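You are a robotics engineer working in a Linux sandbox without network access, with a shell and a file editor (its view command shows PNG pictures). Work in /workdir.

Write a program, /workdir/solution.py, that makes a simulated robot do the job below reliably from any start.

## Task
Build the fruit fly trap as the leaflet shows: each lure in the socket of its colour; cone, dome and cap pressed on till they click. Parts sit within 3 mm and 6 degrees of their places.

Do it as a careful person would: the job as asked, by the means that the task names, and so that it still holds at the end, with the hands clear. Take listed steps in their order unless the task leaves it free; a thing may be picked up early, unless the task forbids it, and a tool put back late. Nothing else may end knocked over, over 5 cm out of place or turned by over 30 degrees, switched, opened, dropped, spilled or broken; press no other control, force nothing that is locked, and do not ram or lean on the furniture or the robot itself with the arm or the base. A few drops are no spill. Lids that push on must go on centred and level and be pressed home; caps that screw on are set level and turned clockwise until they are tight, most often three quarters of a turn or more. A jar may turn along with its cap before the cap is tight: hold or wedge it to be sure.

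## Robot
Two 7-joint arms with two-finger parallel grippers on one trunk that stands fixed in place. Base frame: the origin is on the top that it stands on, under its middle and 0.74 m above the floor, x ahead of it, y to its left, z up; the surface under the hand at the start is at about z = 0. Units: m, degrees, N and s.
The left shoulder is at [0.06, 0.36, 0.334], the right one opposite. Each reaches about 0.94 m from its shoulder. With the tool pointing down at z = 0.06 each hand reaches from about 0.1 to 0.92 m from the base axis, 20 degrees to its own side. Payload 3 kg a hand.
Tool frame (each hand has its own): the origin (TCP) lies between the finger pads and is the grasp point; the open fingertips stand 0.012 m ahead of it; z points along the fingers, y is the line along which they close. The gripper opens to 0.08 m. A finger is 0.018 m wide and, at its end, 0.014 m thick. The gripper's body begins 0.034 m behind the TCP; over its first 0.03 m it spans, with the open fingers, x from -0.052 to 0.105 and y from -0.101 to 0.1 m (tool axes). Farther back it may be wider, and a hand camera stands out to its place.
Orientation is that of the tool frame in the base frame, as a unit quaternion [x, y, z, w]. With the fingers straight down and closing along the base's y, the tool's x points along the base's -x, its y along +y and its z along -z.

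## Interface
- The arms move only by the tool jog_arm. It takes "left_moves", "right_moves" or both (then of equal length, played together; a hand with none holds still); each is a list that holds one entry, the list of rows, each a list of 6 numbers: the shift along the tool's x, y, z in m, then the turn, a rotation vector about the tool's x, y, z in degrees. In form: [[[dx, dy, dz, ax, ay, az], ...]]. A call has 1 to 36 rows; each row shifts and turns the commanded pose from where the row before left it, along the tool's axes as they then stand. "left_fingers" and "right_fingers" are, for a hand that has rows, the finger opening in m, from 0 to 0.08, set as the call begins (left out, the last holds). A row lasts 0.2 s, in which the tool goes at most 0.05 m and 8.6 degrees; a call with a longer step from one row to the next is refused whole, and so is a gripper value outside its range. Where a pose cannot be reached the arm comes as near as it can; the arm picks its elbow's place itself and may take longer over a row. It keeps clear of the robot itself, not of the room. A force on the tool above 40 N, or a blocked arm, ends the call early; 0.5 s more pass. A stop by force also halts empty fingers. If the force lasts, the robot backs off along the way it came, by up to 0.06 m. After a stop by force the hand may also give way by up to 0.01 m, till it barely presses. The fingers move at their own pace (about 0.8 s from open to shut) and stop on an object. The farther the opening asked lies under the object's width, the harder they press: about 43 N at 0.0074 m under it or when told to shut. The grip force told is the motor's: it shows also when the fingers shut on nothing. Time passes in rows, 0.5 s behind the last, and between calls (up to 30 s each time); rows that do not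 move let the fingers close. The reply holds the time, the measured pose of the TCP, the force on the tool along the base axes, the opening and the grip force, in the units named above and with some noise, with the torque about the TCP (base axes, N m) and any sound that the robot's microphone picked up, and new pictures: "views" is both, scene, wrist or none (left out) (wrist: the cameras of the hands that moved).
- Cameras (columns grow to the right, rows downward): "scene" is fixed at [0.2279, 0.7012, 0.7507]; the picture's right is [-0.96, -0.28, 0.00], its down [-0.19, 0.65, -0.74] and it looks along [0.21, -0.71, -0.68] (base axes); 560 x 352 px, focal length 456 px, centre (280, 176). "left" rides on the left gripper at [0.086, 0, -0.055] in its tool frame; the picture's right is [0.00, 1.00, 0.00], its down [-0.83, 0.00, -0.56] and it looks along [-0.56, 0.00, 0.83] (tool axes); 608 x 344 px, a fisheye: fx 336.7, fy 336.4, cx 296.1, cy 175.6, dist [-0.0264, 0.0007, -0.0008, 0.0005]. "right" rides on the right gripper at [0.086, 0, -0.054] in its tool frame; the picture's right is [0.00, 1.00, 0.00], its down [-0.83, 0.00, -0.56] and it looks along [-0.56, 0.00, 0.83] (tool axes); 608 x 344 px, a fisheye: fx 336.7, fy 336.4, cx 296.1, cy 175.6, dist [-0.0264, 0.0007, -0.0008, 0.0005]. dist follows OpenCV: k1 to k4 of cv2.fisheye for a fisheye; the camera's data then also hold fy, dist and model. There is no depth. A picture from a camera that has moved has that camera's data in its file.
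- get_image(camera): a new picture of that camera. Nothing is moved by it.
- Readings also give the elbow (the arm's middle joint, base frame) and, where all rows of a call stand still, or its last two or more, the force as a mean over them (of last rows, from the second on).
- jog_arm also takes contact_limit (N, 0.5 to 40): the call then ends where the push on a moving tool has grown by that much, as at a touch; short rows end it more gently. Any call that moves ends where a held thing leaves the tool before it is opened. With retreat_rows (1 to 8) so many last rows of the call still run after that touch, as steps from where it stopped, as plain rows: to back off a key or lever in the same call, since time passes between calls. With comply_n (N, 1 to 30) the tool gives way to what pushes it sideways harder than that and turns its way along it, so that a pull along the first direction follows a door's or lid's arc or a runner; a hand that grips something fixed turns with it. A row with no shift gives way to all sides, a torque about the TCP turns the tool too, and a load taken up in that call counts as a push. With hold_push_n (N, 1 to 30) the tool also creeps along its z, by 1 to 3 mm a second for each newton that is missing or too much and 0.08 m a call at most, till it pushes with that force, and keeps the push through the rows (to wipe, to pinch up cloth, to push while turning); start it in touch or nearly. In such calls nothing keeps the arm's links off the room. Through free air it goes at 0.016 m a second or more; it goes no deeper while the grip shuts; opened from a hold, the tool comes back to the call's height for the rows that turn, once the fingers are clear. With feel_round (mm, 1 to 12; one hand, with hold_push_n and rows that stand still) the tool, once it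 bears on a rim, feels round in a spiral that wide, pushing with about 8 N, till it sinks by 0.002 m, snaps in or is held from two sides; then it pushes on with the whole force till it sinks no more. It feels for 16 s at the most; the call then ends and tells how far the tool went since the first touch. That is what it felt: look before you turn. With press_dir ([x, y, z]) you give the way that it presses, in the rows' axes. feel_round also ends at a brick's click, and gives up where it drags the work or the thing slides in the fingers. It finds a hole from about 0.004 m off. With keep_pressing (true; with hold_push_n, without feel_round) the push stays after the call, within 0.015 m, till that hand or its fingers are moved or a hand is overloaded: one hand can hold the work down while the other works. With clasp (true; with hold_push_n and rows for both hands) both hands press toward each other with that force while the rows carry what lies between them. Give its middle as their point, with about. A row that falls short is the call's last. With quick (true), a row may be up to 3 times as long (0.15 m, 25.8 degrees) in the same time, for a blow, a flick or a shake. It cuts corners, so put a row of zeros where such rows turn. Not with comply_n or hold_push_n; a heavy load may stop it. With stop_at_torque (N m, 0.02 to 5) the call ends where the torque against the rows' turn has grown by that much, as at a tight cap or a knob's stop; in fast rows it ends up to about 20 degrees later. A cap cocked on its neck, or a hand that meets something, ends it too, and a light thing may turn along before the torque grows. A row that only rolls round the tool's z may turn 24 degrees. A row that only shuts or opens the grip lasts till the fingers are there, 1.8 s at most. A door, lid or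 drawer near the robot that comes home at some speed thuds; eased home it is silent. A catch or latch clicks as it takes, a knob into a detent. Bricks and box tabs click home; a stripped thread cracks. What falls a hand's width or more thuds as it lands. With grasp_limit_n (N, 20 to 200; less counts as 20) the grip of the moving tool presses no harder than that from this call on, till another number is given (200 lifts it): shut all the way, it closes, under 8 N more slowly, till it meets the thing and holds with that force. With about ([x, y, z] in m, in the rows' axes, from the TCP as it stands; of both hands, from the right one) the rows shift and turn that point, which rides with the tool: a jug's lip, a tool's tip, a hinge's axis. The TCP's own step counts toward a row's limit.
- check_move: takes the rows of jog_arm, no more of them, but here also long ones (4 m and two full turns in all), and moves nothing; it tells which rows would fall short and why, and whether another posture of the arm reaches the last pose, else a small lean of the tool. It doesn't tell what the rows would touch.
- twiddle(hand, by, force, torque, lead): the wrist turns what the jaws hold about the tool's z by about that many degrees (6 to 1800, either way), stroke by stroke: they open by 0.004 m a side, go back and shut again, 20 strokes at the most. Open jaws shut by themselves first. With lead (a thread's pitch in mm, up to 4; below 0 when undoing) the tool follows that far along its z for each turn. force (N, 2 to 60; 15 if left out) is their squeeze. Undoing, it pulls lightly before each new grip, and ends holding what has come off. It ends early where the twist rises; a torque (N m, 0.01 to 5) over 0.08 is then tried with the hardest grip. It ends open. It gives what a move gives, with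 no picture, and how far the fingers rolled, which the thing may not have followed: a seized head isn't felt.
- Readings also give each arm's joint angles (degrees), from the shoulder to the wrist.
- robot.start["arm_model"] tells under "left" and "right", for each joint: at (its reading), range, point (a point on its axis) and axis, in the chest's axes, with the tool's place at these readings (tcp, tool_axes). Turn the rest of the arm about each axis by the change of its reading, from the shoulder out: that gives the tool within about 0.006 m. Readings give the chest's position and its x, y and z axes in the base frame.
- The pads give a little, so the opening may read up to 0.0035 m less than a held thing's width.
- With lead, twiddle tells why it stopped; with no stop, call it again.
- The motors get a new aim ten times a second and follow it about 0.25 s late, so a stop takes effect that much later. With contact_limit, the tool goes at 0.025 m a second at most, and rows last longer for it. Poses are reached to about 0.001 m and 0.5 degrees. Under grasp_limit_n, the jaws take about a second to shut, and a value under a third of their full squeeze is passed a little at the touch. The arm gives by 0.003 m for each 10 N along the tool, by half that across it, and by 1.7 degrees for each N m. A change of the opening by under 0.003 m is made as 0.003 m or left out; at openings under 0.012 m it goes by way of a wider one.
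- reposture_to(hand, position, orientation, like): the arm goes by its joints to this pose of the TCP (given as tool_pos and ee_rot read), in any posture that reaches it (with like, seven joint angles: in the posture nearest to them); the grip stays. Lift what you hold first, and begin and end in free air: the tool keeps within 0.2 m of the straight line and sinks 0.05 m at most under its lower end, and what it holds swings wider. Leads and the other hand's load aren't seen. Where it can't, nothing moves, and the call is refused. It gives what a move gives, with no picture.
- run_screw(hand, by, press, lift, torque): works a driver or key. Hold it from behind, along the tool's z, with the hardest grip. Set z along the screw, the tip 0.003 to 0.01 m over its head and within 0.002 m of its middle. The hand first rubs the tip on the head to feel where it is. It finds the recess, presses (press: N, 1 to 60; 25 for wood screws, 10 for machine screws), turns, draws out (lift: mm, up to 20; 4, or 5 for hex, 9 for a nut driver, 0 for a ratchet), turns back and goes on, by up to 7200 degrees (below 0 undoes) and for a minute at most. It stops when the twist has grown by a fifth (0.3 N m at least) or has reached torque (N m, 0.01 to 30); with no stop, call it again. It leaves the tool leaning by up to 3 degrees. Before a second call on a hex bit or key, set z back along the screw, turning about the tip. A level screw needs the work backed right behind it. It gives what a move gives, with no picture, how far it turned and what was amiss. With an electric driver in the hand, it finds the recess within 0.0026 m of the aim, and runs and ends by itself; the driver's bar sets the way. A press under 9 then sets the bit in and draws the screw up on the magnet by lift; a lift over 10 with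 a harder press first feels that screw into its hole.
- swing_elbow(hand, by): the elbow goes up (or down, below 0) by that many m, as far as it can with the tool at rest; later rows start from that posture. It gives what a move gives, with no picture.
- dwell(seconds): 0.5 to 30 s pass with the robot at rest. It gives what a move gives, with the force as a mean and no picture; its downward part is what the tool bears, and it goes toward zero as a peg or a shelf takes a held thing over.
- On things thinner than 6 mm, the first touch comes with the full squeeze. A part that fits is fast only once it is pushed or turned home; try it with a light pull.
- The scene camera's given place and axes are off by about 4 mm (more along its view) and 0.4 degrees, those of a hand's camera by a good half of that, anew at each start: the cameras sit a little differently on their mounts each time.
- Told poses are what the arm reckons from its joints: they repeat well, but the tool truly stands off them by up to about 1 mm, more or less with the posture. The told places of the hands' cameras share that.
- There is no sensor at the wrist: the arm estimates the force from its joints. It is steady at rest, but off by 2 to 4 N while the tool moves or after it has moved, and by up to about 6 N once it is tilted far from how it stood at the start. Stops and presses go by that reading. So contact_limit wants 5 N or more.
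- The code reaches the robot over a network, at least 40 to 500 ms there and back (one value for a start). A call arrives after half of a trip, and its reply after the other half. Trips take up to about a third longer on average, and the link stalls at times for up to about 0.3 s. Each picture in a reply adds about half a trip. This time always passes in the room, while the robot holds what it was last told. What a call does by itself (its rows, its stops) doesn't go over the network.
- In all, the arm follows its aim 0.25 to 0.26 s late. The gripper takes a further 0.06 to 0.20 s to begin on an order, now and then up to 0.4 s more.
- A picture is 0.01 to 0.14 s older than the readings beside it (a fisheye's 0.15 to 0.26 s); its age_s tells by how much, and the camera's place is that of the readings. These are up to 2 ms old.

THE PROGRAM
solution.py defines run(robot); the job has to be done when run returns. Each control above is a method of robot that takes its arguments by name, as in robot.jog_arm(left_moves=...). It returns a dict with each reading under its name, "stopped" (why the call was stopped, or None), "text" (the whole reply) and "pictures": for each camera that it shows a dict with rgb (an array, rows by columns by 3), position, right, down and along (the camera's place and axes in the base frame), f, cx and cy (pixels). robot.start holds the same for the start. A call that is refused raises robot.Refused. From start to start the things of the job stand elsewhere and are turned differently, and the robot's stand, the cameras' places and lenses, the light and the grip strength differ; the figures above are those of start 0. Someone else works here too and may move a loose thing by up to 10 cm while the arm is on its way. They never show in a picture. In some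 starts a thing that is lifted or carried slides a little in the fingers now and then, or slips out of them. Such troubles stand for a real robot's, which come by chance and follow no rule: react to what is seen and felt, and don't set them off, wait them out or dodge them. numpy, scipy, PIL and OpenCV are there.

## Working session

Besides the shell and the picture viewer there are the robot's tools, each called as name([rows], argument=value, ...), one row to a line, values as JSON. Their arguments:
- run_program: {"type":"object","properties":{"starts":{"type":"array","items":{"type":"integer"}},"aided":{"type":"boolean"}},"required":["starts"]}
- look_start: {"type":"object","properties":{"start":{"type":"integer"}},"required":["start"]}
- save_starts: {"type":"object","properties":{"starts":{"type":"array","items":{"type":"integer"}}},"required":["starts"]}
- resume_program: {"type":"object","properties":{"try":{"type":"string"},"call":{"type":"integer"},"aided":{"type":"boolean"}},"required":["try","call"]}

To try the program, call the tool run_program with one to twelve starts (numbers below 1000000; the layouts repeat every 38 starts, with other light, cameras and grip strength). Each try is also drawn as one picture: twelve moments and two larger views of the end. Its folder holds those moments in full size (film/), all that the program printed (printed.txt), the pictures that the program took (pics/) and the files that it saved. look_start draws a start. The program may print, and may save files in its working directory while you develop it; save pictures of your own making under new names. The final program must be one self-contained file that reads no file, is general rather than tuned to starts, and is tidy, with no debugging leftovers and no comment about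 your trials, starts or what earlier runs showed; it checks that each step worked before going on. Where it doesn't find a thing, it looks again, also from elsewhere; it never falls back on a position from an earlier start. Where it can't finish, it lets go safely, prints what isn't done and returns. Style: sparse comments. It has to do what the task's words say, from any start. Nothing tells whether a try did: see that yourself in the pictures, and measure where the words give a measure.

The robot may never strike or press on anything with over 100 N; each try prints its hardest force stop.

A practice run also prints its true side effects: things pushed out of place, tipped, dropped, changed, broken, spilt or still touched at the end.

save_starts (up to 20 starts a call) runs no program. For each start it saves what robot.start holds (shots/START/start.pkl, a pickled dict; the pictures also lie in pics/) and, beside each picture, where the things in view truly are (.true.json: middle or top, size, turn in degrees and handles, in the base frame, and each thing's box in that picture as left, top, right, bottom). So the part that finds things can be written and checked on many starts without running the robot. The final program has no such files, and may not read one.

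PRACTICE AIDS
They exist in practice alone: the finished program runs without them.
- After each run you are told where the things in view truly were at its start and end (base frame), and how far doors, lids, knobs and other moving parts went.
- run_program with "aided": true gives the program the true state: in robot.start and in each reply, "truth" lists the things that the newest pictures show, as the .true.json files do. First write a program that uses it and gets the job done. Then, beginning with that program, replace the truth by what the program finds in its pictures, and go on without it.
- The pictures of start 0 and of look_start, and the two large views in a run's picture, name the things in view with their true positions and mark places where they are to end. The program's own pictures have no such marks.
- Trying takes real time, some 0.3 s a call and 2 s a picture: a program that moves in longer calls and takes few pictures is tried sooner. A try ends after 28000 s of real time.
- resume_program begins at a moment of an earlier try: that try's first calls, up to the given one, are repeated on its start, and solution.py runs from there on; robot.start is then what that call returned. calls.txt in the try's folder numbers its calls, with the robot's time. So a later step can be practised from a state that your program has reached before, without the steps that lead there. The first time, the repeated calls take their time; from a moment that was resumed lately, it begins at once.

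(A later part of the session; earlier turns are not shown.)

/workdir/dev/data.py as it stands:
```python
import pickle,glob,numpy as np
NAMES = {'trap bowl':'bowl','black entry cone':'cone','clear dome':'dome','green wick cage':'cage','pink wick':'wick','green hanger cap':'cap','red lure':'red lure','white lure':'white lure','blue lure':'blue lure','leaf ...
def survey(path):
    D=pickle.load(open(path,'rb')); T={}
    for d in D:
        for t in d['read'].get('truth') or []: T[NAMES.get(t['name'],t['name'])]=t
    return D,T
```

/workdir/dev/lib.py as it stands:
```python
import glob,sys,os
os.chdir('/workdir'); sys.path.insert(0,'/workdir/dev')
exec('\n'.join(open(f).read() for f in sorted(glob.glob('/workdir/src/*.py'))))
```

```bash
cd /workdir && cat src/e_view.py src/f_fit.py
```

```text
# ---------------------------------------------------------------- pictures

WOOD = np.array([130.0, 90.0, 60.0])
# Red and blue (as shares, less the green share) and log brightness against the table: mean, spread.
SHADES = {
    "wood": ((.137, -.102, -.1), (.024, .022, .6)),
    "yellow": ((.16, -.31, -.2), (.05, .06, .7)),
    "black": ((.04, -.025, -1.0), (.025, .025, .4)),
    "pale": ((.046, -.038, .4), (.026, .024, .4)),
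    "green": ((-.18, -.2, -.5), (.07, .06, .8)),
    "pink": ((.22, .015, 0), (.035, .03, .6)),
    "red": ((.48, -.058, -.5), (.09, .035, .6)),
    "blue": ((-.07, .18, -.45), (.04, .06, .6)),
}
MAP_STEPS = 2048
NEUTRAL = ("black", "pale", "other")
CIRCLE = np.array([(np.cos(a), np.sin(a), 0) for a in np.linspace(0, 2 * np.pi, 16, endpoint=False)])
CORNERS = np.array([(x, y, z) for x in (-1, 0, 1) for y in np.linspace(-1, 1, 5) for z in (-1, 0, 1)])


def shades(rgb):
    total = rgb.sum(-1) + 12
    return np.stack([(rgb[..., 0] - rgb[..., 1]) / total, (rgb[..., 2] - rgb[..., 1]) / total,
                     np.log(total / (WOOD.sum() + 12))], -1)


def balanced(rgb):
    """The picture scaled so that the table has its standard colour."""
    pixels = rgb[::4, ::4].reshape(-1, 3)
    tint = shades(pixels)[:, :2]
    centre = np.array(SHADES["wood"][0][:2])
    for reach in (.06, .04, .025, .025):
        wood = norm(tint - centre) < reach
        if wood.mean() < .02:
            return rgb
        centre = np.median(tint[wood], 0)
    return rgb * (WOOD / np.median(pixels[wood], 0)).astype(np.float32)


def colour_maps(rgb):
    """How much each pixel is of each colour, and the channels in which the bowl's rings stand out."""
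    shade = shades(rgb).astype(np.float32)
    likeness = {colour: (1 + (((shade - np.float32(mean)) / np.float32(spread)) ** 2).sum(-1) / 6) ** -4.5
                for colour, (mean, spread) in SHADES.items()}
    total = sum(likeness.values()) + 3e-4
    maps = {colour: like / total for colour, like in likeness.items()}
    red, green, blue = cv2.split(rgb)
    return {**maps, "other": 1 - maps["wood"], "light": shade[..., 2], "tone": np.log(rgb + 40),
            "dark": np.maximum(np.clip(-1.5 - 2 * shade[..., 2], 0, 1), maps["black"]),
            BOWL: (green - blue) / 40, RED: (red - green) / 55, BLUE: (blue - red) / 45, WHITE: blue / 80}


def box_points(centre, half, R):
    return centre + (CORNERS * half) @ R.T


def part_points(name, pose):
    """Convex clouds that together wrap a part."""
    ring = CIRCLE @ frame_about(pose.axis).T
    return [np.vstack([pose.at(bottom) + outer * ring, pose.at(top) + outer * ring])
            for _, outer, bottom, top in BULK[name]]


def finger_points(p, R, opening):
    tip = [(x, y, z) for x in (-.0095, .0095) for y in (-.0005, .016) for z in (.0125, -.007)]
    stem = [(x, y, z) for x in (-.011, .011) for y, z in ((.008, -.006), (.016, -.002), (.029, -.024), (.008, -.04),
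                                                          (.029, -.04))]
    return [p + ((np.array(cloud) + [0, opening / 2, 0]) * [1, side, 1]) @ R.T
            for cloud in (tip, stem) for side in (-1, 1)]


def sample(image, uv, order):
    places = uv.reshape(-1, uv.shape[-2], 2).astype(np.float32)
    return cv2.remap(image, places, None, order, borderMode=cv2.BORDER_REPLICATE).reshape(uv.shape[:-1] + image.shape[2:])


class View:
    """One picture from a hand's camera, sorted into colours."""

    def __init__(self, picture, mount, spheres, fingers):
        axes = np.column_stack([picture[key] for key in ("right", "down", "along")])
        self.told = np.array(picture["position"]), Rotation.from_matrix(axes).as_matrix()
        self.mount = mount
        self.remount()
        self.focal, self.centre = np.array([picture["f"], picture["fy"]]), np.array([picture["cx"], picture["cy"]])
        self.lens = np.r_[picture["dist"][::-1], 1]
        rgb = balanced(cv2.GaussianBlur(picture["rgb"].astype(np.float32), (0, 0), .7))
        self.size = np.array(rgb.shape[1::-1])
        self.maps = {key: (np.clip(image, -15, 15) * MAP_STEPS).astype(np.int16) for key, image in colour_maps(rgb).items()}
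        self.depth = np.full(self.rgb.shape[:2], 9, np.float32)
        centres, radii = spheres
        across = [CIRCLE @ frame_about(ray).T for ray in unit(centres - self.p)]
        self.draw([c + (r + .008) * ring for c, r, ring in zip(centres, radii, across)] + fingers
                  + [box_points(centre, half + .006, R) for centre, half, R in FIXED_BOXES])
        self.robot_depth = self.depth.copy()

    def remount(self):
        p, R = self.told
        self.p, self.R = p + R @ self.mount[:3], R @ Rotation.from_rotvec(self.mount[3:]).as_matrix()

    def project(self, X):
        c = (X - self.p) @ self.R
        side = np.maximum(np.hypot(c[..., 0], c[..., 1]), 1e-9)
        angle = np.minimum(np.arctan2(side, c[..., 2]), 1.6)
        radius = angle * np.polyval(self.lens, angle ** 2)
        return c[..., :2] * (radius / side)[..., None] * self.focal + self.centre

    def draw(self, clouds):
        for cloud in clouds:
            if ((cloud - self.p) @ self.R[:, 2]).min() < .01:
                continue
            hull = cv2.convexHull(self.project(cloud).round().astype(np.int32))
            layer = cv2.fillConvexPoly(np.full_like(self.depth, 9), hull, float(norm(cloud.mean(0) - self.p)))
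            np.minimum(self.depth, layer, out=self.depth)

    def shade(self, clouds):
        """Marks what these things, and the robot, hide."""
        self.remount()
        self.depth = self.robot_depth.copy()
        self.draw(clouds)

    def read(self, key, uv):
        return sample(self.maps[key], uv, cv2.INTER_LINEAR) / MAP_STEPS

    def find(self, X, colour):
        """Pixels of the points X, and whether the picture can tell their colour."""
        uv = self.project(X)
        distance = norm(X - self.p)
        clear = sample(self.depth, uv, cv2.INTER_NEAREST) > (8 if colour in NEUTRAL else distance - .01)
        return uv, clear & (distance < .8) & ((uv > 1) & (uv < self.size - 2)).all(-1)


def vote(views, colour, X):
    """Mean of a map at the points X over the views that show them."""
    total, count = np.zeros(X.shape[:-1]), 0.3
    for view in views:
        uv, clear = view.find(X, colour)
        total += clear * view.read(colour, uv)
        count = count + clear
    return total / count


# ---------------------------------------------------------------- fitting parts to pictures

SOCKET_RING = (.01015, .0232)
BOWL_RIM = (.0608, .0467)
MOUNT_PLAY = np.array([.0015, .0015, .002, .003, .003, .003])
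# The twists (shift, turn), each one spread long, by which a fit may move a part.
ON_TABLE = np.diag([.01, .01, 0, 0, 0, .2])
ANYWHERE = np.diag([.005, .005, .005, .1, .1, .1])


def silhouette(name, pose, eye):
    """Points on the part's outer contour as seen from the eye, and the way out of it at each."""
    frame, outline = frame_about(pose.axis), OUTLINE[name]
    c = frame.T @ (eye - pose.foot)
    off_axis = max(np.hypot(c[0], c[1]), 1e-6)
    corners = np.vstack([outline[0] * [0, 1], outline, outline[-1] * [0, 1]])
    sides = np.diff(corners, axis=0)
    normals = unit(sides[:, ::-1] * [1, -1])
    gap = .0015 + outline[:, 0].max() / 25
    around = np.linspace(-np.pi, np.pi, int(2 * np.pi * outline[:, 0].max() / gap), endpoint=False)
    bias = dot(normals, [0, c[2]] - corners[:-1])
    facing = normals[:, :1] * off_axis * np.cos(around) + bias[:, None] > 0
    rims, steps = np.nonzero(facing[:-1] != facing[1:])
    marks = [(*outline[i], around[j], 0, 0, 1, *(normals[i] + normals[i + 1]))
             for i, j in zip(rims, steps) if j % round(outline[:, 0].max() / outline[i, 0]) == 0]
    for i in range(1, len(outline)):
        if abs(bias[i]) < abs(normals[i, 0]) * off_axis:
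            angle, count = np.arccos(-bias[i] / (normals[i, 0] * off_axis)), int(norm(sides[i]) / gap)
            marks += [(*(corners[i] + sides[i] * (k + .5) / count), sign * angle, *sides[i], 0, *normals[i])
                      for k in range(count) for sign in (-1, 1)]
    r, z, angle, along_r, along_z, along_rim, out_r, out_z = np.array(marks).T[..., None]
    angle = angle + np.arctan2(c[1], c[0])
    radial = np.hstack([np.cos(angle), np.sin(angle), 0 * angle])
    X = r * radial + z * UP
    ray = unit(X - c)
    out = unit(np.cross(ray, along_r * radial + along_z * UP + along_rim * np.cross(UP, radial)))
    out *= np.sign(dot(out, out_r * radial + out_z * UP))[:, None]
    line = (X + .0004 * out)[:, None] + ray[:, None] * (np.linspace(-1, 1, 61) ** 3 * 2 * outline.max())[:, None]
    outer = (norm(line[..., :2]) > np.interp(line[..., 2], outline[:, 1], outline[:, 0], 0, 0)).all(1)
    return pose.foot + X[outer] @ frame.T, out[outer] @ frame.T


def ring_points(centre, axis, radius, eye):
    angle = np.linspace(0, 2 * np.pi, 30 + int(radius * 700), endpoint=False)
    radial = np.column_stack([np.cos(angle), np.sin(angle), 0 * angle]) @ frame_about(axis).T
    X = centre + radius * radial
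    return X, unit(np.cross(X - eye, np.cross(axis, radial)))


def shifted(rows, by):
    return np.take(rows, np.clip(np.arange(rows.shape[1]) + by, 0, rows.shape[1] - 1), 1)


def search_lines(view, X, out, colour, reach, ring_width=None):
    """Looks across the contour (or ring) at each point: pixels to the match, whether it shows, whether found."""
    pixel = norm(X - view.p) / view.focal[0]
    steps = np.arange(-reach - 5, reach + 6)
    uv, clear = view.find(X[:, None] + (pixel[:, None] * steps)[..., None] * out[:, None],
                          colour if ring_width is None else None)
    value = view.read("dark" if colour == "black" else colour, uv)
    if ring_width is None:
        fall = sum(shifted(value, -k) - shifted(value, k) for k in (2, 3, 4)) / 3
        rgb = view.read("tone", uv)
        peak = norm(shifted(rgb, 1) - shifted(rgb, -1))
        strength = np.minimum(fall, 1)
    else:
        half = int(np.clip(np.median(ring_width / pixel) * .6 + 2, 2, 6))
        peak = gaussian_filter1d(value, half * .45, axis=1)
        strength = value - np.maximum(shifted(value, half), shifted(value, -half))
    usable = clear & shifted(clear, 2) & shifted(clear, -2) & (np.abs(steps) <= reach)
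    merit = usable * (strength > .25) * np.sqrt(np.abs(strength)) * np.abs(peak) / (1 + (steps / reach) ** 2)
    rows, best = np.arange(len(X)), np.clip(merit.argmax(1), 1, len(steps) - 2)
    before, top, after = (peak[rows, best + k] for k in (-1, 0, 1))
    fine = np.clip((after - before) / (2 * np.maximum(2 * top - before - after, 1e-6)), -1, 1)
    return steps[best] + fine, usable[:, reach + 5], merit[rows, best] > 0


def match(view, name, pose, reach):
    """Model points, their normals, the pixels to their match, whether they have one, and how much they count."""
    features = [] if name == RIM else [(*silhouette(name, pose, view.p), COLOUR[name], None)]
    if name == BOWL and reach < 8:
        features += [(*ring_points(socket(pose, lure) + SOCKET_RING[1] * pose.axis, pose.axis, SOCKET_RING[0], view.p),
                      lure, .003) for lure in LURES]
    if name in (BOWL, TRAP) and reach < 8 or name == RIM:
        features.append((*ring_points(pose.at(BOWL_RIM[1]), pose.axis, BOWL_RIM[0], view.p), BOWL, .0025))
    found = []
    for X, out, colour, ring_width in features:
        offset, shows, hit = search_lines(view, X, out, colour, reach, ring_width)
        counts = np.where(shows, 1.0, .1) if len(found) == 0 else shows * hit * 1.0
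        found.append((X, out, offset, shows & hit, counts))
    return [np.concatenate(column) for column in zip(*found)]


@dataclass
class Fit:
    pose: Pose
    score: float  # share of the visible contour that the pictures bear out


def moved(pose, twist, pivot):
    R = Rotation.from_rotvec(twist[3:]).as_matrix()
    return Pose(pivot + twist[:3] + R @ (pose.foot - pivot), R @ pose.axis, pose.yaw + np.degrees(twist[5]))


def pull_on(view, name, pose, pivot, reach):
    """Weighted equations for a twist of the part and of the camera, and the quality of each match."""
    X, out, offset, hit, counts = match(view, name, pose, reach)
    scale = (view.focal[0] / norm(X - view.p))[:, None]
    part = np.hstack([out, np.cross(X - pivot, out)]) * scale
    camera = -np.hstack([out @ view.R, np.cross(X - view.p, out) @ view.R]) * scale
    weight = hit / (1 + (offset / (reach / 4)) ** 2) / 1.5
    return part * weight[:, None], camera * weight[:, None], offset * weight, np.column_stack(
        [hit / (1 + (offset / 2) ** 2), counts])


def refine(views, name, start, freedom=ON_TABLE, pivot=None, reaches=(14, 10, 7, 5, 4, 4)):
    """Moves the part until its contour lies on the edges in the pictures."""
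    pivot = middle(name, start) if pivot is None else pivot
    pose, amount, quality = start, np.zeros(6), []
    for reach in reaches:
        J, _, miss, quality = map(np.concatenate, zip(*(pull_on(view, name, pose, pivot, reach) for view in views)))
        J = J @ freedom.T
        amount += np.linalg.solve(J.T @ J + np.eye(6), J.T @ miss - amount)
        pose = moved(start, amount @ freedom, pivot)
    borne_out, points = quality.sum(0)
    return Fit(pose, borne_out / (points + 5))


def calibrate(views, parts, shade, rounds=4):
    """Finds how the cameras sit on their mounts, from several views of the same parts."""
    mounts = list({id(view.mount): view.mount for view in views}.values())
    spread = np.concatenate([np.diag(ON_TABLE)] * len(parts) + [MOUNT_PLAY] * len(mounts))
    for reach in np.linspace(8, 4, rounds).astype(int):
        H, g = np.eye(len(spread)), -np.r_[np.zeros(6 * len(parts)), np.concatenate([m / MOUNT_PLAY for m in mounts])]
        for i, (name, pose) in enumerate(parts.items()):
            for view in shade(views, name):
                part, camera, miss, _ = pull_on(view, name, pose, middle(name, pose), reach)
                j = len(parts) + [mount is view.mount for mount in mounts].index(True)
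                slots = np.r_[6 * i:6 * i + 6, 6 * j:6 * j + 6]
                J = np.hstack([part, camera]) * spread[slots]
                H[np.ix_(slots, slots)] += J.T @ J
                g[slots] += J.T @ miss
        steps = (np.linalg.solve(H, g) * spread).reshape(-1, 6)
        for (name, pose), step in zip(list(parts.items()), steps):
            parts[name] = moved(pose, step, middle(name, pose))
        for mount, step in zip(mounts, steps[len(parts):]):
            mount += step
    return parts


# ---------------------------------------------------------------- searching

TABLE = (-.12, .74, -.8, .84)
LEAFLET_HALF_WIDTH, LEAFLET_LEAN, RACK_HEIGHT = .21, 35, .024


def grid(area, step, height=0.0):
    x, y = np.meshgrid(np.arange(area[0], area[1], step), np.arange(area[2], area[3], step), indexing="ij")
    return np.stack([x, y, np.full_like(x, height)], -1)


def square(spot, reach):
    return spot[0] - reach, spot[0] + reach, spot[1] - reach, spot[1] + reach


def peaks(points, score, apart, least, most):
    found, score = [], score.copy()
    while len(found) < most and score.max() > least:
        found.append(points[np.unravel_index(score.argmax(), score.shape)])
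        score[norm(points - found[-1]) < apart] = 0
    return found


def best_views(views, spot, most=5):
    showing = [view for view in views if view.find((spot + .02 * CIRCLE[::4])[None], None)[1].any()]
    return sorted(showing, key=lambda view: norm(view.p - spot))[:most]


def core_points(name, pose):
    outline = OUTLINE[name]
    heights = np.linspace(.1, .9, 4) * outline[-1, 1]
    ring = CIRCLE[::4] @ frame_about(pose.axis).T
    return np.vstack([pose.at(z) + .75 * np.interp(z, outline[:, 1], outline[:, 0]) * ring for z in heights])


def bowl_turn(views, bowl):
    yaws = np.arange(0, 360, 5.0)
    rings = {lure: np.array([socket(replace(bowl, yaw=yaw), lure) for yaw in yaws])[:, None]
             + SOCKET_RING[0] * CIRCLE + SOCKET_RING[1] * UP for lure in LURES}
    return yaws[sum(vote(views, COLOUR[lure], rings[lure]).mean(1) for lure in LURES).argmax()]


def seek(views, name, area=TABLE):
    """The best fit of the part anywhere in the area, in any way that it can rest."""
    radius, height = OUTLINE[name].max(0)
    step = max(.004, radius / 5)
    points = grid(area, step, min(radius, height / 2))
    votes = vote(views, COLOUR[name], points)
    blobs = gaussian_filter(votes, .5 * radius / step) - gaussian_filter(votes, 2 * radius / step + 2)
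    blobs *= np.minimum(1, gaussian_filter(vote(views, "wood", points), 2 * radius / step + 2) / .35) ** 2
    best = Fit(resting(name, (0, 0)), 0.0)
    for spot in peaks(points, blobs, 2 * radius + .02, max(.1, blobs.max() * .4), 4):
        near, guesses = best_views(views, spot), []
        if not near:
            continue
        shifts = grid(square((0, 0), .025 + height / (1 + len(near))), step * .8).reshape(-1, 3)
        for lean in LEANS[name]:
            for heading in np.arange(0, 360, 22.5) if lean % 180 else [0]:
                pose = resting(name, spot, lean, heading)
                cover = vote(near, COLOUR[name], core_points(name, pose) + shifts[:, None]).mean(1)
                pose.foot += shifts[cover > cover.max() - .02].mean(0)
                guesses.append((cover.max() + (lean == 0), pose))
        for _, pose in sorted(guesses, key=lambda guess: -guess[0])[:6]:
            if name == BOWL:
                pose = refine(near, name, pose, reaches=(24, 16, 10, 8)).pose
                pose.yaw = bowl_turn(near, pose)
            fit = refine(near, name, pose)
            best = max(best, fit, key=lambda f: f.score + .03 * f.pose.axis[2])
        if best.score > .75:
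            break
    return best


def find_leaflet(views):
    """Boxes for the leaflet's stand, found by its pale foot edge and the bare table before and beside it."""
    step = .005
    points = grid(TABLE, step, .004)
    pale, wood = vote(views, "pale", points) ** 3, vote(views, "wood", points)
    offsets = grid(square((0, 0), .2501), step)
    best = (0.0, None, None)
    for heading in np.arange(-45, 46, 1.5):
        back, along, _ = np.moveaxis(offsets @ turn(UP, heading), -1, 0)
        width = np.abs(along) - LEAFLET_HALF_WIDTH
        strips = [(pale, (back > 0) & (back < .025) & (width < 0)), (wood, (back < 0) & (back > -.025) & (width < 0)),
                  (1 - pale, (back > 0) & (back < .015) & (width > 0) & (width < .025))]
        score = np.prod([cv2.filter2D(votes, -1, strip / strip.sum()) for votes, strip in strips], 0)
        spot = np.unravel_index(score.argmax(), score.shape)
        best = max(best, (score[spot], points[spot] * [1, 1, 0], heading), key=lambda b: b[0])
    score, foot, heading = best
    if score < .1:
        return []
    flat = turn(UP, heading)
    face = flat @ turn([0, 1, 0], LEAFLET_LEAN)
    return [box(foot + face @ [.012, 0, .161], [.015, LEAFLET_HALF_WIDTH + .004, .166], face),
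            box(foot + flat @ [.1, 0, 0], [.1, LEAFLET_HALF_WIDTH + .006, .004], flat),
            box(foot + flat @ [.15, 0, .045], [.05, LEAFLET_HALF_WIDTH + .004, .045], flat),
            box(foot + flat @ [.175, 0, .11], [.025, LEAFLET_HALF_WIDTH + .004, .11], flat)]


def find_racks(views, parts):
    """Boxes for the wooden blocks on the table: a dark hole in a top that is lighter than the table."""
    step = .003
    points = grid((.05, .7, -.7, .75), step, RACK_HEIGHT)
    light, wood = (vote(views, colour, points) for colour in ("light", "wood"))
    offsets = grid(square((0, 0), .0361), step)
    radius, forward = norm(offsets), np.abs(offsets[..., 0])
    hole, top, table = radius < .006, (radius > .0125) & (radius < .019), (forward > .027) & (radius < .036)
    hole, top, table, wooden = (cv2.filter2D(votes, -1, zone / zone.sum())
                                for votes, zone in ((light, hole), (light, top), (light, table), (wood, top)))
    score = np.minimum((top - hole) / 3, top - table) * (wooden > .7)
    for name, pose in parts.items():
        score[norm((points - middle(name, pose))[..., :2]) < OUTLINE[name][:, 0].max() + .012] = 0
    return [box(spot * [1, 1, .5], half) for spot in peaks(points, score, .035, .1, 6)
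            for half in ([.023, .026, RACK_HEIGHT / 2 + .002], [.013, .045, .002])]
```

```bash
cd /workdir && cat src/g_arms.py src/h_bench.py
```

```text
# ---------------------------------------------------------------- the robot

FEET = np.array([(*SHOULDER[:2] * MIRROR[hand][:2], z, r) for hand in HANDS for z, r in ((.03, .074), (.1, .062))]
                + [(0, 0, z, .05) for z in (.03, .07)] + [(*POST.at(t), .02) for t in np.arange(0, .5, .025)])
GIVE = 0.0003  # m that the arm yields for each N along the tool


def other(hand):
    return HANDS[hand == "left"]


class Arms:
    """The robot's controls in terms of base-frame poses."""

    def __init__(self, robot):
        self.robot, self.reading = robot, robot.start
        self.mounts = {hand: np.zeros(6) for hand in HANDS}
        self.sounds = []

    def note(self, reading):
        self.reading = reading
        self.sounds += [line for line in reading["text"].splitlines() if line.startswith("heard")]
        return bool(reading["stopped"]) or "out of reach" in reading["text"]

    def posture(self, hand):
        return np.radians(READING_SIGN * np.array(self.reading[hand + "_joint angles"]) + READING_ZERO)

    def pose(self, hand):
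        return np.array(self.reading[hand + "_tool_pos"]), Rotation.from_quat(self.reading[hand + "_ee_rot"]).as_matrix()

    def opening(self, hand):
        return self.reading[hand + "_grip_width"]

    def force(self, hand):
        return np.array(self.reading.get(hand + "_mean force", self.reading[hand + "_ft_force"]))

    def jog(self, hand, shift=np.zeros(3), R=None, step=.025, rest=0, fingers=None, **options):
        """Moves the tool straight by the shift while it turns to R; tells whether it was stopped early."""
        start = self.pose(hand)[1]
        twist = np.zeros(3) if R is None else Rotation.from_matrix(start.T @ R).as_rotvec()
        count = min(36 - rest, int(np.ceil(max(norm(shift) / step, np.degrees(norm(twist)) / 5))))
        rows = [np.r_[shift @ start @ Rotation.from_rotvec(twist * i / count).as_matrix(), np.degrees(twist)] / count
                for i in range(count)] + [np.zeros(6)] * max(rest, count == 0)
        if fingers is not None:
            options[hand + "_fingers"] = float(np.clip(fingers, 0, .08))
        return self.note(self.robot.jog_arm(**{hand + "_moves": [np.array(rows).tolist()]}, **options))

    def move(self, hand, p, R=None, **options):
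        return self.jog(hand, p - self.pose(hand)[0], R, **options)

    def hop(self, hand, q):
        """Goes to the posture by the joints; tells whether it got there."""
        (p,), (R,) = tool_pose(hand, q)
        try:
            stopped = self.note(self.robot.reposture_to(
                hand=hand, position=p.tolist(), orientation=Rotation.from_matrix(R).as_quat().tolist(),
                like=((np.degrees(q) - READING_ZERO) * READING_SIGN).tolist()))
        except self.robot.Refused:
            return False
        return not stopped

    def look(self, hand, **options):
        self.jog(hand, rest=2, views="wrist", **options)
        centres, radii = robot_spheres(other(hand), self.posture(other(hand)), .08)
        own = LINK_OF <= 4
        spheres = (np.vstack([centres, link_centres(hand, self.posture(hand))[0][own], FEET[:, :3]]),
                   np.r_[radii, LINK_BALLS[own, 3], FEET[:, 3]])
        return View(self.reading["pictures"][hand], self.mounts[hand], spheres,
                    finger_points(*self.pose(hand), self.opening(hand)))


# ---------------------------------------------------------------- what is on the table

ORDER = (CONE, *LURES, DOME, CAGE, WICK, CAP)
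CLEAR_FIT, FAIR_FIT = 0.6, 0.45
# Until the table has been seen, all that may stand on it.
UNSEEN = [box([.62, 0, .13], [.22, .8, .14]), box([.4, 0, .06], [.5, .8, .06])]


class Bench:
    """Where the parts are, kept up to date from the pictures."""

    def __init__(self):
        self.loose, self.seated, self.boxes, self.leaflet = {}, [], UNSEEN, []

    def base(self):
        return TRAP if DOME in self.seated else BOWL

    def seat(self, name):
        return seat_of(name, self.loose[self.base()])

    def mark_seated(self, name):
        self.loose.pop(name, None)
        self.seated.append(name)
        if name == DOME:
            self.loose[TRAP] = self.loose.pop(BOWL)

    def things(self, *without):
        showing = [name for name in self.seated if DOME not in self.seated or SEAT[name] > SEAT[DOME]]
        things = {**self.loose, **{name: self.seat(name) for name in showing}}
        return {name: pose for name, pose in things.items() if name not in without}

    def shade(self, views, name, held={}):
        """Marks in the views what other things hide."""
        things = {**self.things(name), **held}
        if name in self.seated:
            things.pop(self.base())
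        clouds = [box_points(*b) for b in self.leaflet] + [c for item in things.items() for c in part_points(*item)]
        for view in views:
            view.shade(clouds)
        return views

    def nearest(self, views, name):
        return self.shade(best_views(views, middle(name, self.loose[name]), 8), name)

    def survey(self, views):
        """Finds all that stands on the table, and how the cameras sit."""
        self.leaflet = find_leaflet(views)
        for names, rounds in (((BOWL, DOME, CAP, CAGE, WICK, RED, BLUE), 4), ((CONE, WHITE), 2)):
            for name in names:
                fit = seek(self.shade(views, name), name)
                if fit.score > .3:
                    self.loose[name] = fit.pose
            calibrate(views, self.loose, self.nearest, rounds)
        self.boxes = self.leaflet + find_racks(self.shade(views, None), self.loose)
        for name in list(self.loose):
            if refine(self.nearest(views, name), name, self.loose[name], reaches=(4,)).score < FAIR_FIT:
                del self.loose[name]

    def confirm(self, name, views, held={}):
        """Finds the part again at or near its last place; tells whether it was found."""
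        last, veiled = self.loose[name], DOME in held
        self.shade(views, name, {} if veiled else held)
        fit = refine(views, RIM if veiled else name, last)
        if fit.score < CLEAR_FIT:
            found = seek(self.shade(views, name, held), name, square(middle(name, last), .14))
            if found.score > fit.score + .1:
                fit = found
        if fit.score < FAIR_FIT:
            return False
        self.loose[name] = fit.pose
        return True

    def follow_others(self, view, name):
        """Notices other parts in the view that are no longer where they were."""
        for part, pose in list(self.loose.items()):
            X = core_points(part, pose)[None]
            if part != name and self.shade([view], part)[0].find(X, COLOUR[part])[1].mean() > .9:
                if vote([view], "wood", X).mean() > .5:
                    found = seek([view], part, square(middle(part, pose), .14))
                    if found.score > CLEAR_FIT:
                        self.loose[part] = found.pose
```

```bash
cd /workdir && cat src/i_job.py dev/hook.py dev/load.py
```

```text
# ---------------------------------------------------------------- the job

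# Tool poses (x, y, yaw, pitch) from which the right hand sees its half of the table.
SURVEY = [(.30, -.16, -70, -10), (.30, -.56, -60, -12), (.37, -.36, 0, -8), (.32, -.06, 0, -8),
          (.36, -.1, 170, -10), (.40, -.36, -170, -10), (.34, -.56, 130, -10)]
SURVEY_HEIGHT = 0.34
CLICKING = (CONE, DOME, CAP)
LET_GO = {CAGE: .0035, WICK: .005}  # how far above its seat the fingers have to leave a part
CAUGHT = {**dict.fromkeys(ORDER, .009), CONE: .006, DOME: .0055, CAP: .012}  # stopped higher, it is on an edge
IN_FINGERS = np.array([[.002, 0, 0, 0, 0, 0], [0, .0003, 0, 0, 0, 0], [0, 0, .003, 0, 0, 0], [0] * 6, [0, 0, 0, 0, .08, 0],
                       [0] * 6])


class Stuck(Exception):
    """The job cannot be finished."""


class Setback(Exception):
    """A step went wrong and has to be planned anew."""


class Job:
    def __init__(self, robot):
        self.arms, self.bench, self.rng = Arms(robot), Bench(), np.random.default_rng(0)
        self.hand = None  # the hand at work; the other one is parked
        self.name, self.grip = None, None  # what it holds, and how
        self.shunned = {hand: [] for hand in HANDS}

    # Moving about

    def obstacles(self, hand, *without, parked=False):
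        posture = PARKED if parked else self.arms.posture(other(hand))
        return Obstacles(self.bench.things(*without), self.bench.boxes, robot_spheres(other(hand), posture, .08),
                         self.shunned[hand])

    def load(self):
        return load_spheres(self.name, self.grip.held) if self.grip else None

    def held(self):
        return {self.name: self.grip.held.into_base(*self.arms.pose(self.hand))} if self.grip else {}

    def check_hold(self):
        if self.grip and abs(self.arms.opening(self.hand) - self.grip.width) > .006:
            self.grip = None
            raise Setback(f"the {self.name} left the fingers")

    def travel(self, goal, hand=None):
        hand, barred = hand or self.hand, []
        for _ in range(6):
            start = self.arms.posture(hand)
            route = find_route(hand, self.obstacles(hand), start, goal, self.arms.opening(hand), self.load(),
                               self.rng, barred)
            for q in route or []:
                arrived = self.arms.hop(hand, q)
                if not arrived and self.grip:
                    self.arms.jog(hand, rest=4)
                self.check_hold()
                if not arrived:
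                    barred.append((start, q))
                    break
                start = q
            else:
                if route:
                    return
        raise Setback(f"the {hand} arm found no way")

    def use(self, hand):
        if self.hand not in (hand, None):
            self.travel(PARKED)
        self.hand = hand

    # Looking

    def view_from(self, p, R):
        near = self.arms.posture(self.hand)[None]
        obstacles = self.obstacles(self.hand)
        (q,), (cost,) = best_postures(self.hand, obstacles, p[None], R[None], near, load=self.load())
        if cost > 25 or obstacles.hand_gap(p[None], R[None], .08, self.load())[0] < .02:
            return []
        self.travel(q)
        return [self.arms.look(self.hand)]

    def sweep(self, hand, twist=0):
        self.use(hand)
        side = MIRROR[hand][1]
        return [view for x, y, yaw, pitch in SURVEY for view in self.view_from(
            np.array([x, y * side, SURVEY_HEIGHT]), hand_down(yaw * side + twist, pitch))]

    def survey(self):
        for hand in HANDS:
            self.arms.jog(hand, max(0, SURVEY_HEIGHT + .02 - self.arms.pose(hand)[0][2]) * UP, step=.04)
        self.travel(PARKED, "right")
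        self.bench.survey(self.sweep("left") + self.sweep("right"))

    def search(self, name, spot=None):
        """Looks for a part from around the spot, then all over the table."""
        def found():
            fit = seek(self.bench.shade(views, name, {}), name)
            if fit.score > CLEAR_FIT:
                self.bench.loose[name] = fit.pose
            return fit.score > CLEAR_FIT

        views = []
        if spot is not None:
            p = np.array([np.clip(spot[0], .27, .45), np.clip(spot[1], -.55, .55), .27])
            for yaw in (90, 0, -90, 180):
                views += self.view_from(p, hand_down(yaw, -12))
                if len(views) > 1 and found():
                    return
        for twist in (0, 45, -45):
            for hand in (self.hand,) if self.grip else (self.hand, other(self.hand)):
                views += self.sweep(hand, twist)
                if found():
                    return
        raise Stuck(f"the {name} is nowhere to be seen")

    def sight(self, name, views):
        """Updates a part's place from the views; where it is gone, finds it and has the step planned anew."""
        last = self.bench.loose[name]
        if not self.bench.confirm(name, views, self.held()):
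            self.search(name, last.foot)
            return False
        pose = self.bench.loose[name]
        return norm(pose.foot - last.foot) < .008 and angle_between(pose.axis, last.axis) < 10

    def check_grip(self, view):
        """Measures whether the part has slid in the fingers."""
        self.check_hold()
        p, R = self.arms.pose(self.hand)
        view.shade([])
        freedom = IN_FINGERS @ np.kron(np.eye(2), R.T)
        fit = refine([view], self.name, self.grip.held.into_base(p, R), freedom, p, (30, 20, 14, 10, 7, 5, 5))
        self.seen_held = fit.pose.into_tool(p, R), fit.score

    # Handling

    def pick(self, name, take):
        self.use(take.hand)
        hand, arms, grip = self.hand, self.arms, take.grip
        self.travel(take.behind)
        view = arms.look(hand, fingers=grip.width + PICK_MARGIN)
        if not self.sight(name, [view]):
            return False
        self.bench.follow_others(view, name)
        p, R = grip.tool_near(self.bench.loose[name], take.R)
        if arms.move(hand, p - .04 * R[:, 2], R) or arms.move(hand, p, step=.005, contact_limit=8):
            self.shunned[hand].append((p, R))
            arms.jog(hand, -HOVER * R[:, 2])
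            raise Setback(f"the hand met something on its way to the {name}")
        arms.jog(hand, rest=5, fingers=0, grasp_limit_n=25 if name == WICK else 200)
        view = arms.look(hand)
        if abs(arms.opening(hand) - grip.width) > .005:
            self.let_go(grip.width + PICK_MARGIN)
            raise Setback(f"the fingers missed the {name}")
        pose = self.bench.loose.pop(name)
        view.shade([])
        fit = refine([view], name, pose, ON_TABLE / 5)
        self.name, self.grip = name, Grip(fit.pose.into_tool(*arms.pose(hand)), arms.opening(hand))
        self.check_grip(view)
        arms.jog(hand, LIFT * UP, step=.015)
        self.check_hold()
        return True

    def let_go(self, opening):
        self.grip = None
        self.arms.jog(self.hand, rest=3, fingers=opening)
        self.arms.jog(self.hand, -HOVER * self.arms.pose(self.hand)[1][:, 2], step=.015)

    def bring(self, pose, height):
        """Carries the held part to this height over the pose."""
        way, = reaches(self.hand, self.obstacles(self.hand), [self.grip], [raised(pose, .004)], height, RELEASE_MARGIN,
                       near=self.arms.posture(self.hand))
        if way.hand is None:
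            raise Setback(f"the hand cannot bring the {self.name} there")
        self.travel(way.above)

    def line_up(self, pose, height):
        self.arms.move(self.hand, *self.grip.tool_near(raised(pose, height), self.arms.pose(self.hand)[1]), step=.015)

    def above_seat(self):
        return self.held()[self.name].foot[2] - SEAT[self.name]

    def set_down(self, pose):
        name = self.name
        self.bring(pose, LIFT / 2)
        self.check_grip(self.arms.look(self.hand))
        self.line_up(pose, .008)
        self.arms.jog(self.hand, -.0085 * UP, step=.002, contact_limit=6)
        self.bench.loose[name] = pose
        self.let_go(self.grip.width + PICK_MARGIN)
        self.sight(name, [self.arms.look(self.hand)])

    def aim(self):
        """Brings the held part right over its seat, by sight of both."""
        name, bench = self.name, self.bench
        for _ in range(4):
            self.bring(raised(bench.seat(name), LET_GO.get(name, 0)), OVER[name] - SEAT[name])
            for height in (OVER[name], MOUTH[name] + .008):
                if height < OVER[name]:
                    self.line_up(bench.seat(name), OVER[name] - SEAT[name])
                    self.line_up(bench.seat(name), height - SEAT[name])
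                view = self.arms.look(self.hand)
                self.check_grip(view)
                if not self.sight(bench.base(), [view]):
                    break
            else:
                return self.line_up(bench.seat(name), MOUTH[name] + .004 - SEAT[name])
            self.arms.jog(self.hand, max(0, OVER[name] - SEAT[name] - self.above_seat()) * UP)
        raise Setback("the bowl does not stay in place")

    def clicked(self):
        return any("snap" in sound or "click" in sound for sound in self.arms.sounds)

    def press(self, idle):
        """Pushes harder step by step until the part clicks."""
        for _ in range(20):
            if self.clicked() or self.arms.force(self.hand)[2] - idle > 31 or self.above_seat() < -.004:
                break
            if self.arms.jog(self.hand, -.0015 * UP, rest=2):
                break
        self.arms.jog(self.hand, max(0, self.arms.force(self.hand)[2] - idle) * GIVE * UP, rest=2)

    def insert(self):
        name, arms, hand = self.name, self.arms, self.hand
        self.aim()
        arms.sounds.clear()
        idle = arms.force(hand)[2]
        arms.jog(hand, (LET_GO.get(name, 0) - self.above_seat()) * UP, step=.003, rest=2, contact_limit=7)
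        self.check_hold()
        if self.above_seat() > CAUGHT[name]:
            arms.jog(hand, rest=2, hold_push_n=9, feel_round=5, press_dir=(-UP @ arms.pose(hand)[1]).tolist())
            self.check_hold()
        if name in CLICKING and self.above_seat() < CAUGHT[name]:
            self.press(idle)
        home = self.above_seat() < LET_GO.get(name, 0) + .003 and (name not in CLICKING or self.clicked())
        if not home:
            self.shunned[hand].append(self.grip.tool_near(self.bench.seat(name), arms.pose(hand)[1]))
            arms.jog(hand, (OVER[name] - SEAT[name] - self.above_seat()) * UP, step=.01)
            raise Setback(f"the {name} did not go home")
        self.bench.mark_seated(name)
        self.let_go(self.grip.width + RELEASE_MARGIN)
        self.sight(self.bench.base(), [arms.look(hand)])

    def advance(self, name):
        bench = self.bench
        if self.grip:
            return self.insert()
        for needed in (bench.base(), name):
            if needed not in bench.loose:
                self.search(needed, self.arms.pose(self.hand)[0])
        obstacles = {hand: self.obstacles(hand, name, parked=True) for hand in HANDS}
        seat = raised(bench.seat(name), LET_GO.get(name, 0) + .004)
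        cost, take, leave = plan_move(name, bench.loose[name], seat, OVER[name] - SEAT[name], obstacles)
        if not np.isfinite(cost):
            raise Stuck(f"no hand can get at the {name}")
        if self.pick(name, take) and leave:
            self.set_down(leave.pose)

    def build(self):
        self.survey()
        for name in ORDER:
            for _ in range(12):
                try:
                    self.advance(name)
                except Setback as setback:
                    print(f"Trying again: {setback}.")
                if name in self.bench.seated:
                    break
            else:
                raise Stuck(f"the {name} could not be fitted")

    def finish(self):
        self.travel(PARKED)


def run(robot):
    job = Job(robot)
    try:
        job.build()
    except Stuck as reason:
        print(f"Not done: {reason}.")
    job.finish()


# ---- development logging
import pickle, time as _time
_NAMES = {'trap bowl':'bowl','black entry cone':'cone','clear dome':'dome','green wick cage':'cage','pink wick':'wick','green hanger cap':'cap','red lure':'red lure','white lure':'white lure','blue lure':'blue lure'}
_T={}; _S={'n':0,'pics':[],'tag':'','job':None}
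def _mm(v): return np.round(np.array(v)*1000,1).tolist()
_print=print; _F=open('log.txt','w')
def print(*a): _print(*a); _print(*a,file=_F,flush=True)
def _log(*a): _print('[%d %.0f]'%(_S['n'],_S['job'].arms.reading['time']),*a,file=_F,flush=True)
_note=Arms.note
def note(self,r):
    _S['n']+=1
    for t in r.get('truth') or []:
        n=_NAMES.get(t['name'])
        if n:
            o=_T.get(n); _T[n]=t
            if o and norm(np.array(o['centre'])-t['centre'])>.004 and n!=_S['job'].name: _log('   TRUTH moved',n,o['centre'],t['centre'],t['tilt'])
    x=_note(self,r)
    extra=[(l[:16] if 'as much as was asked' in l else l[:220]) for l in r['text'].split('\n') if not l.startswith(('left_','right_','chest','time','left joints','right joints','stops so far')) and 'picture' not in l and l.strip()]
    if extra: _log('   ..',extra)
    if r.get('pictures'):
        j=_S['job']
        for h,pic in r['pictures'].items():
            _S['pics'].append(dict(n=_S['n'],tag=_S['tag'],cam=h,pic=pic,read={k:v for k,v in r.items() if k!='pictures'},mount=self.mounts[h].copy(),name=j.name,
               held=(j.grip.held.foot,j.grip.held.axis) if j.grip else None,loose={n:(p.foot,p.axis,p.yaw) for n,p in j.bench.loose.items()},seated=list(j.bench.seated)))
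    return x
Arms.note=note
def _err(n,pose):
    t=_T.get(BOWL if n==TRAP else n)
    if not t: return ''
    c=pose.at(t['size'][2]/2 if t['tilt']<5 else BULK[n][-1][3]/2)
    return 'err %s tilt %d/%.1f'%(_mm(c-t['centre']),t['tilt'],angle_between(pose.axis,UP))+(' yaw %.1f'%((pose.yaw-t['yaw']+180)%360-180) if n==BOWL else '')
def _wrap(cls,f,after=None,before=None):
    g=getattr(cls,f)
    def w(self,*a,**k):
        old=_S['tag']
        if cls is Job and f not in('sight','check_grip','travel','line_up'): _S['tag']=f
        if before: before(self,*a)
        try: r=g(self,*a,**k)
        finally: _S['tag']=old
        if after: after(self,r,*a)
        return r
    setattr(cls,f,w)
_refine=refine
def refine(v,n,*a,**k):
    f=_refine(v,n,*a,**k); _S['score']=f.score; return f
_seek=seek
def seek(v,n,*a,**k):
    f=_seek(v,n,*a,**k)
    if _S['tag']!='survey': _log('   seek',n,len(v),'%.2f'%f.score,f.pose.foot.round(3),f.pose.axis.round(2),_err(n,f.pose))
    return f
_wrap(Job,'survey',lambda j,r:_log('survey',{h:_mm(m) for h,m in j.arms.mounts.items()},'boxes',len(j.bench.boxes),'missing',[n for n in (BOWL,)+ORDER if n not in j.bench.loose],'; '.join(n+' '+_err(n,p) for n,p in j.bench.loose.items() if _T.get(n) and norm(middle(n,p)[:2]-_T[n]['centre'][:2])>.002)))
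_wrap(Bench,'confirm',lambda b,r,n,*a:_log('  confirm',n,r,'%.2f'%_S['score'],b.loose[n].foot.round(4),_err(n,b.loose[n])))
_wrap(Job,'pick',before=lambda j,n,t:_log('=== pick',n,t.hand,'pitch %.0f cost %.1f'%(t.grip.pitch(),t.cost)))
def _cg(j,r,v):
    p,R=j.arms.pose(j.hand); s,sc=j.seen_held; g=j.grip.held
    _log('  held w %.1f'%(j.arms.opening(j.hand)*1000),_mm(g.foot),_err(j.name,g.into_base(p,R)),'| seen %.2f'%sc,_mm(s.foot),'%.1f'%(Grip(s,0).pitch()-Grip(g,0).pitch()),_err(j.name,s.into_base(p,R)))
_wrap(Job,'check_grip',_cg)
_wrap(Job,'search',before=lambda j,n,*a:_log('search',n))
_wrap(Job,'set_down',before=lambda j,p,*a:_log('set_down',p.foot.round(3),p.axis.round(2)))
_wrap(Job,'aim'); _wrap(Job,'insert',lambda j,r:_log('  done',j.name,[(_T[n]['centre'],_T[n]['tilt'],_T[n]['foot_top_z']) for n in (j.name,BOWL) if n in _T]))
_jog=Arms.jog
def jog(self,hand,*a,**k):
    r=_jog(self,hand,*a,**k); j=_S['job']
    if j.grip and _S['tag']=='insert': _log('     z %.1f'%(j.above_seat()*1000),'xy',_mm((j.held()[j.name].foot-j.bench.seat(j.name).foot)[:2]),'F',self.force(hand).round(0).tolist())
    return r
Arms.jog=jog
_hop=Arms.hop
def hop(self,hand,q):
    n=_S['n']; r=_hop(self,hand,q)
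    if _S['n']==n: _S['n']+=1; _log('   REFUSED hop',hand)
    elif np.abs(np.degrees(self.posture(hand)-q)).max()>10: _log('   hop off',np.degrees(self.posture(hand)-q).round())
    return r
Arms.hop=hop
_init=Job.__init__
def init(self,robot): _init(self,robot); _S['job']=self
Job.__init__=init
_run=run
def run(robot):
    try: _run(robot)
    finally:
        for d in _S['pics']: d['pic']={**d['pic'],'rgb':cv2.imencode('.png',d['pic']['rgb'])[1]}
        pickle.dump(_S['pics'],open('pics.pkl','wb')); _log('end cpu %.0f'%_time.process_time())
exec(open('/workdir/dev/lib.py').read())
from data import *
def rd_q(r,h): return np.radians(READING_SIGN*np.array(r[h+'_joint angles'])+READING_ZERO)
def rd_pose(r,h): return np.array(r[h+'_tool_pos']), Rotation.from_quat(r[h+'_ee_rot']).as_matrix()
FEET=np.array([(0.06,s*.36,z,r) for s in (-1,1) for z,r in ((.03,.074),(.1,.062))]+[(0,0,.03,.05),(0,0,.07,.05)]+[(*POST.at(t),.02) for t in np.arange(0,.5,.025)])
def mkview(pic,r,h,mount):
    o='left' if h=='right' else 'right'; C,Rr=robot_spheres(o,rd_q(r,o),.08)
    own=LINK_OF<=4
    sph=(np.vstack([C,link_centres(h,rd_q(r,h))[0][own],FEET[:,:3]]),np.r_[Rr,LINK_BALLS[own,3],FEET[:,3]])
    return View(pic,mount,sph,finger_points(*rd_pose(r,h),r[h+'_grip_width']))
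def load_survey(f):
    D,T=survey(f); M={h:np.zeros(6) for h in HANDS}
    return [mkview(d['pic'],d['read'],d['cam'],M[d['cam']]) for d in D if d['cam']!='scene'],T,M
def load_shot(f,mount=None):
    d=pickle.load(open(f,'rb')); r=d['read']; h=min(HANDS,key=lambda h:norm(d['pic']['position']-np.array(r[h+'_tool_pos'])))
    return mkview(d['pic'],r,h,np.zeros(6) if mount is None else mount[h]),{NAMES.get(t['name']):t for t in r.get('truth') or []},h,r
View.rgb=property(lambda v: np.exp(v.maps["tone"]/MAP_STEPS)-40)
PAL=dict(wood=(40,70,110),yellow=(0,255,255),black=(255,0,160),pale=(255,255,255),green=(0,255,0),pink=(200,120,255),red=(0,0,255),blue=(255,80,0))
def classim(v):
    im=sum(v.maps[c][...,None]/MAP_STEPS*np.array(PAL[c]) for c in PAL); im[v.depth<8]*=.5; return im.astype(np.uint8)
def sheet(ims,cols,out='/tmp/m1.png',sc=1):
    ims=[cv2.resize(i,None,fx=sc,fy=sc,interpolation=cv2.INTER_AREA) for i in ims]
    while len(ims)%cols: ims.append(ims[0]*0)
    cv2.imwrite(out,np.vstack([np.hstack(ims[i:i+cols]) for i in range(0,len(ims),cols)]))
def tpose(t):
    return Pose(np.array(t['centre'])-UP*t['size'][2]/2,yaw=t['yaw'])
def overlay(v,name,pose,reach=4,zoom=3,half=None):
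    X,out,off,hit,cn=match(v,name,pose,reach); X,out,off,hit=(a[cn>.5] for a in (X,out,off,hit)); c=v.project(middle(name,pose)); uv=v.project(X)
    if half is None: half=int(np.abs(uv-c).max()+12) if len(uv) else 40
    z=300/(2*half); A=np.array([[z,0,150-z*c[0]],[0,z,150-z*c[1]]]); im=cv2.warpAffine(np.clip(v.rgb[:,:,::-1]*1.3,0,255).astype(np.uint8),A,(300,300),flags=cv2.INTER_CUBIC)
    px=norm(X-v.p)/v.focal[0]; uv2=v.project(X+(px*off)[:,None]*out)
    for a,b,h in zip(uv,uv2,hit):
        a=(a-c)*z+150; b=(b-c)*z+150
        if h: cv2.line(im,tuple(a.round().astype(int)),tuple(b.round().astype(int)),(0,0,255),1)
        cv2.circle(im,tuple(a.round().astype(int)),1,(255,255,0) if h else (255,0,255),-1)
    return im[::-1,::-1].copy()
def shader(parts):
    def shade(views,name):
        near=best_views(views,middle(name,parts[name]),8)
        for v in near: v.shade([c for n,p in parts.items() if n!=name and not(n==BOWL and norm(p.foot-parts[name].foot)<.07) for c in part_points(n,p)])
        return near
    return shade
PARTS=(BOWL,DOME,CAP,CAGE,CONE,WICK,RED,WHITE,BLUE)
def load_pics(run):
    D=pickle.load(open(f'/workdir/runs/{run}/pics.pkl','rb'))
    for d in D: d['pic']['rgb']=cv2.imdecode(d['pic']['rgb'],1)
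    return D
def view_of(d,mount=None): return mkview(d['pic'],d['read'],d['cam'],d['mount'] if mount is None else mount)
def truth_of(d): return {NAMES.get(t['name']):t for t in d['read'].get('truth') or []}
def bench_of(d):
    b=Bench(); b.loose={n:Pose(*p) for n,p in d['loose'].items()}; b.seated=d['seated']; return b
def held_of(d): return {d['name']:Pose(*d['held']).into_base(*rd_pose(d['read'],d['cam']))} if d['held'] else {}
def draw(v,name,pose,reach=4,im=None,z=2):
    if im is None: im=cv2.resize(np.clip(v.rgb[:,:,::-1]*1.3,0,255).astype(np.uint8),None,fx=z,fy=z,interpolation=cv2.INTER_CUBIC)
    X,out,off,hit,cn=match(v,name,pose,reach); uv=v.project(X); px=norm(X-v.p)/v.focal[0]; uv2=v.project(X+(px*off)[:,None]*out)
    for a,b,h,c in zip((uv+.5)*z-.5,(uv2+.5)*z-.5,hit,cn):
        if h: cv2.line(im,tuple(a.round().astype(int)),tuple(b.round().astype(int)),(0,0,255),1)
        cv2.circle(im,tuple(a.round().astype(int)),1,(255,255,0) if h else (255,0,255) if c>.5 else (90,90,90),-1)
    return im
```

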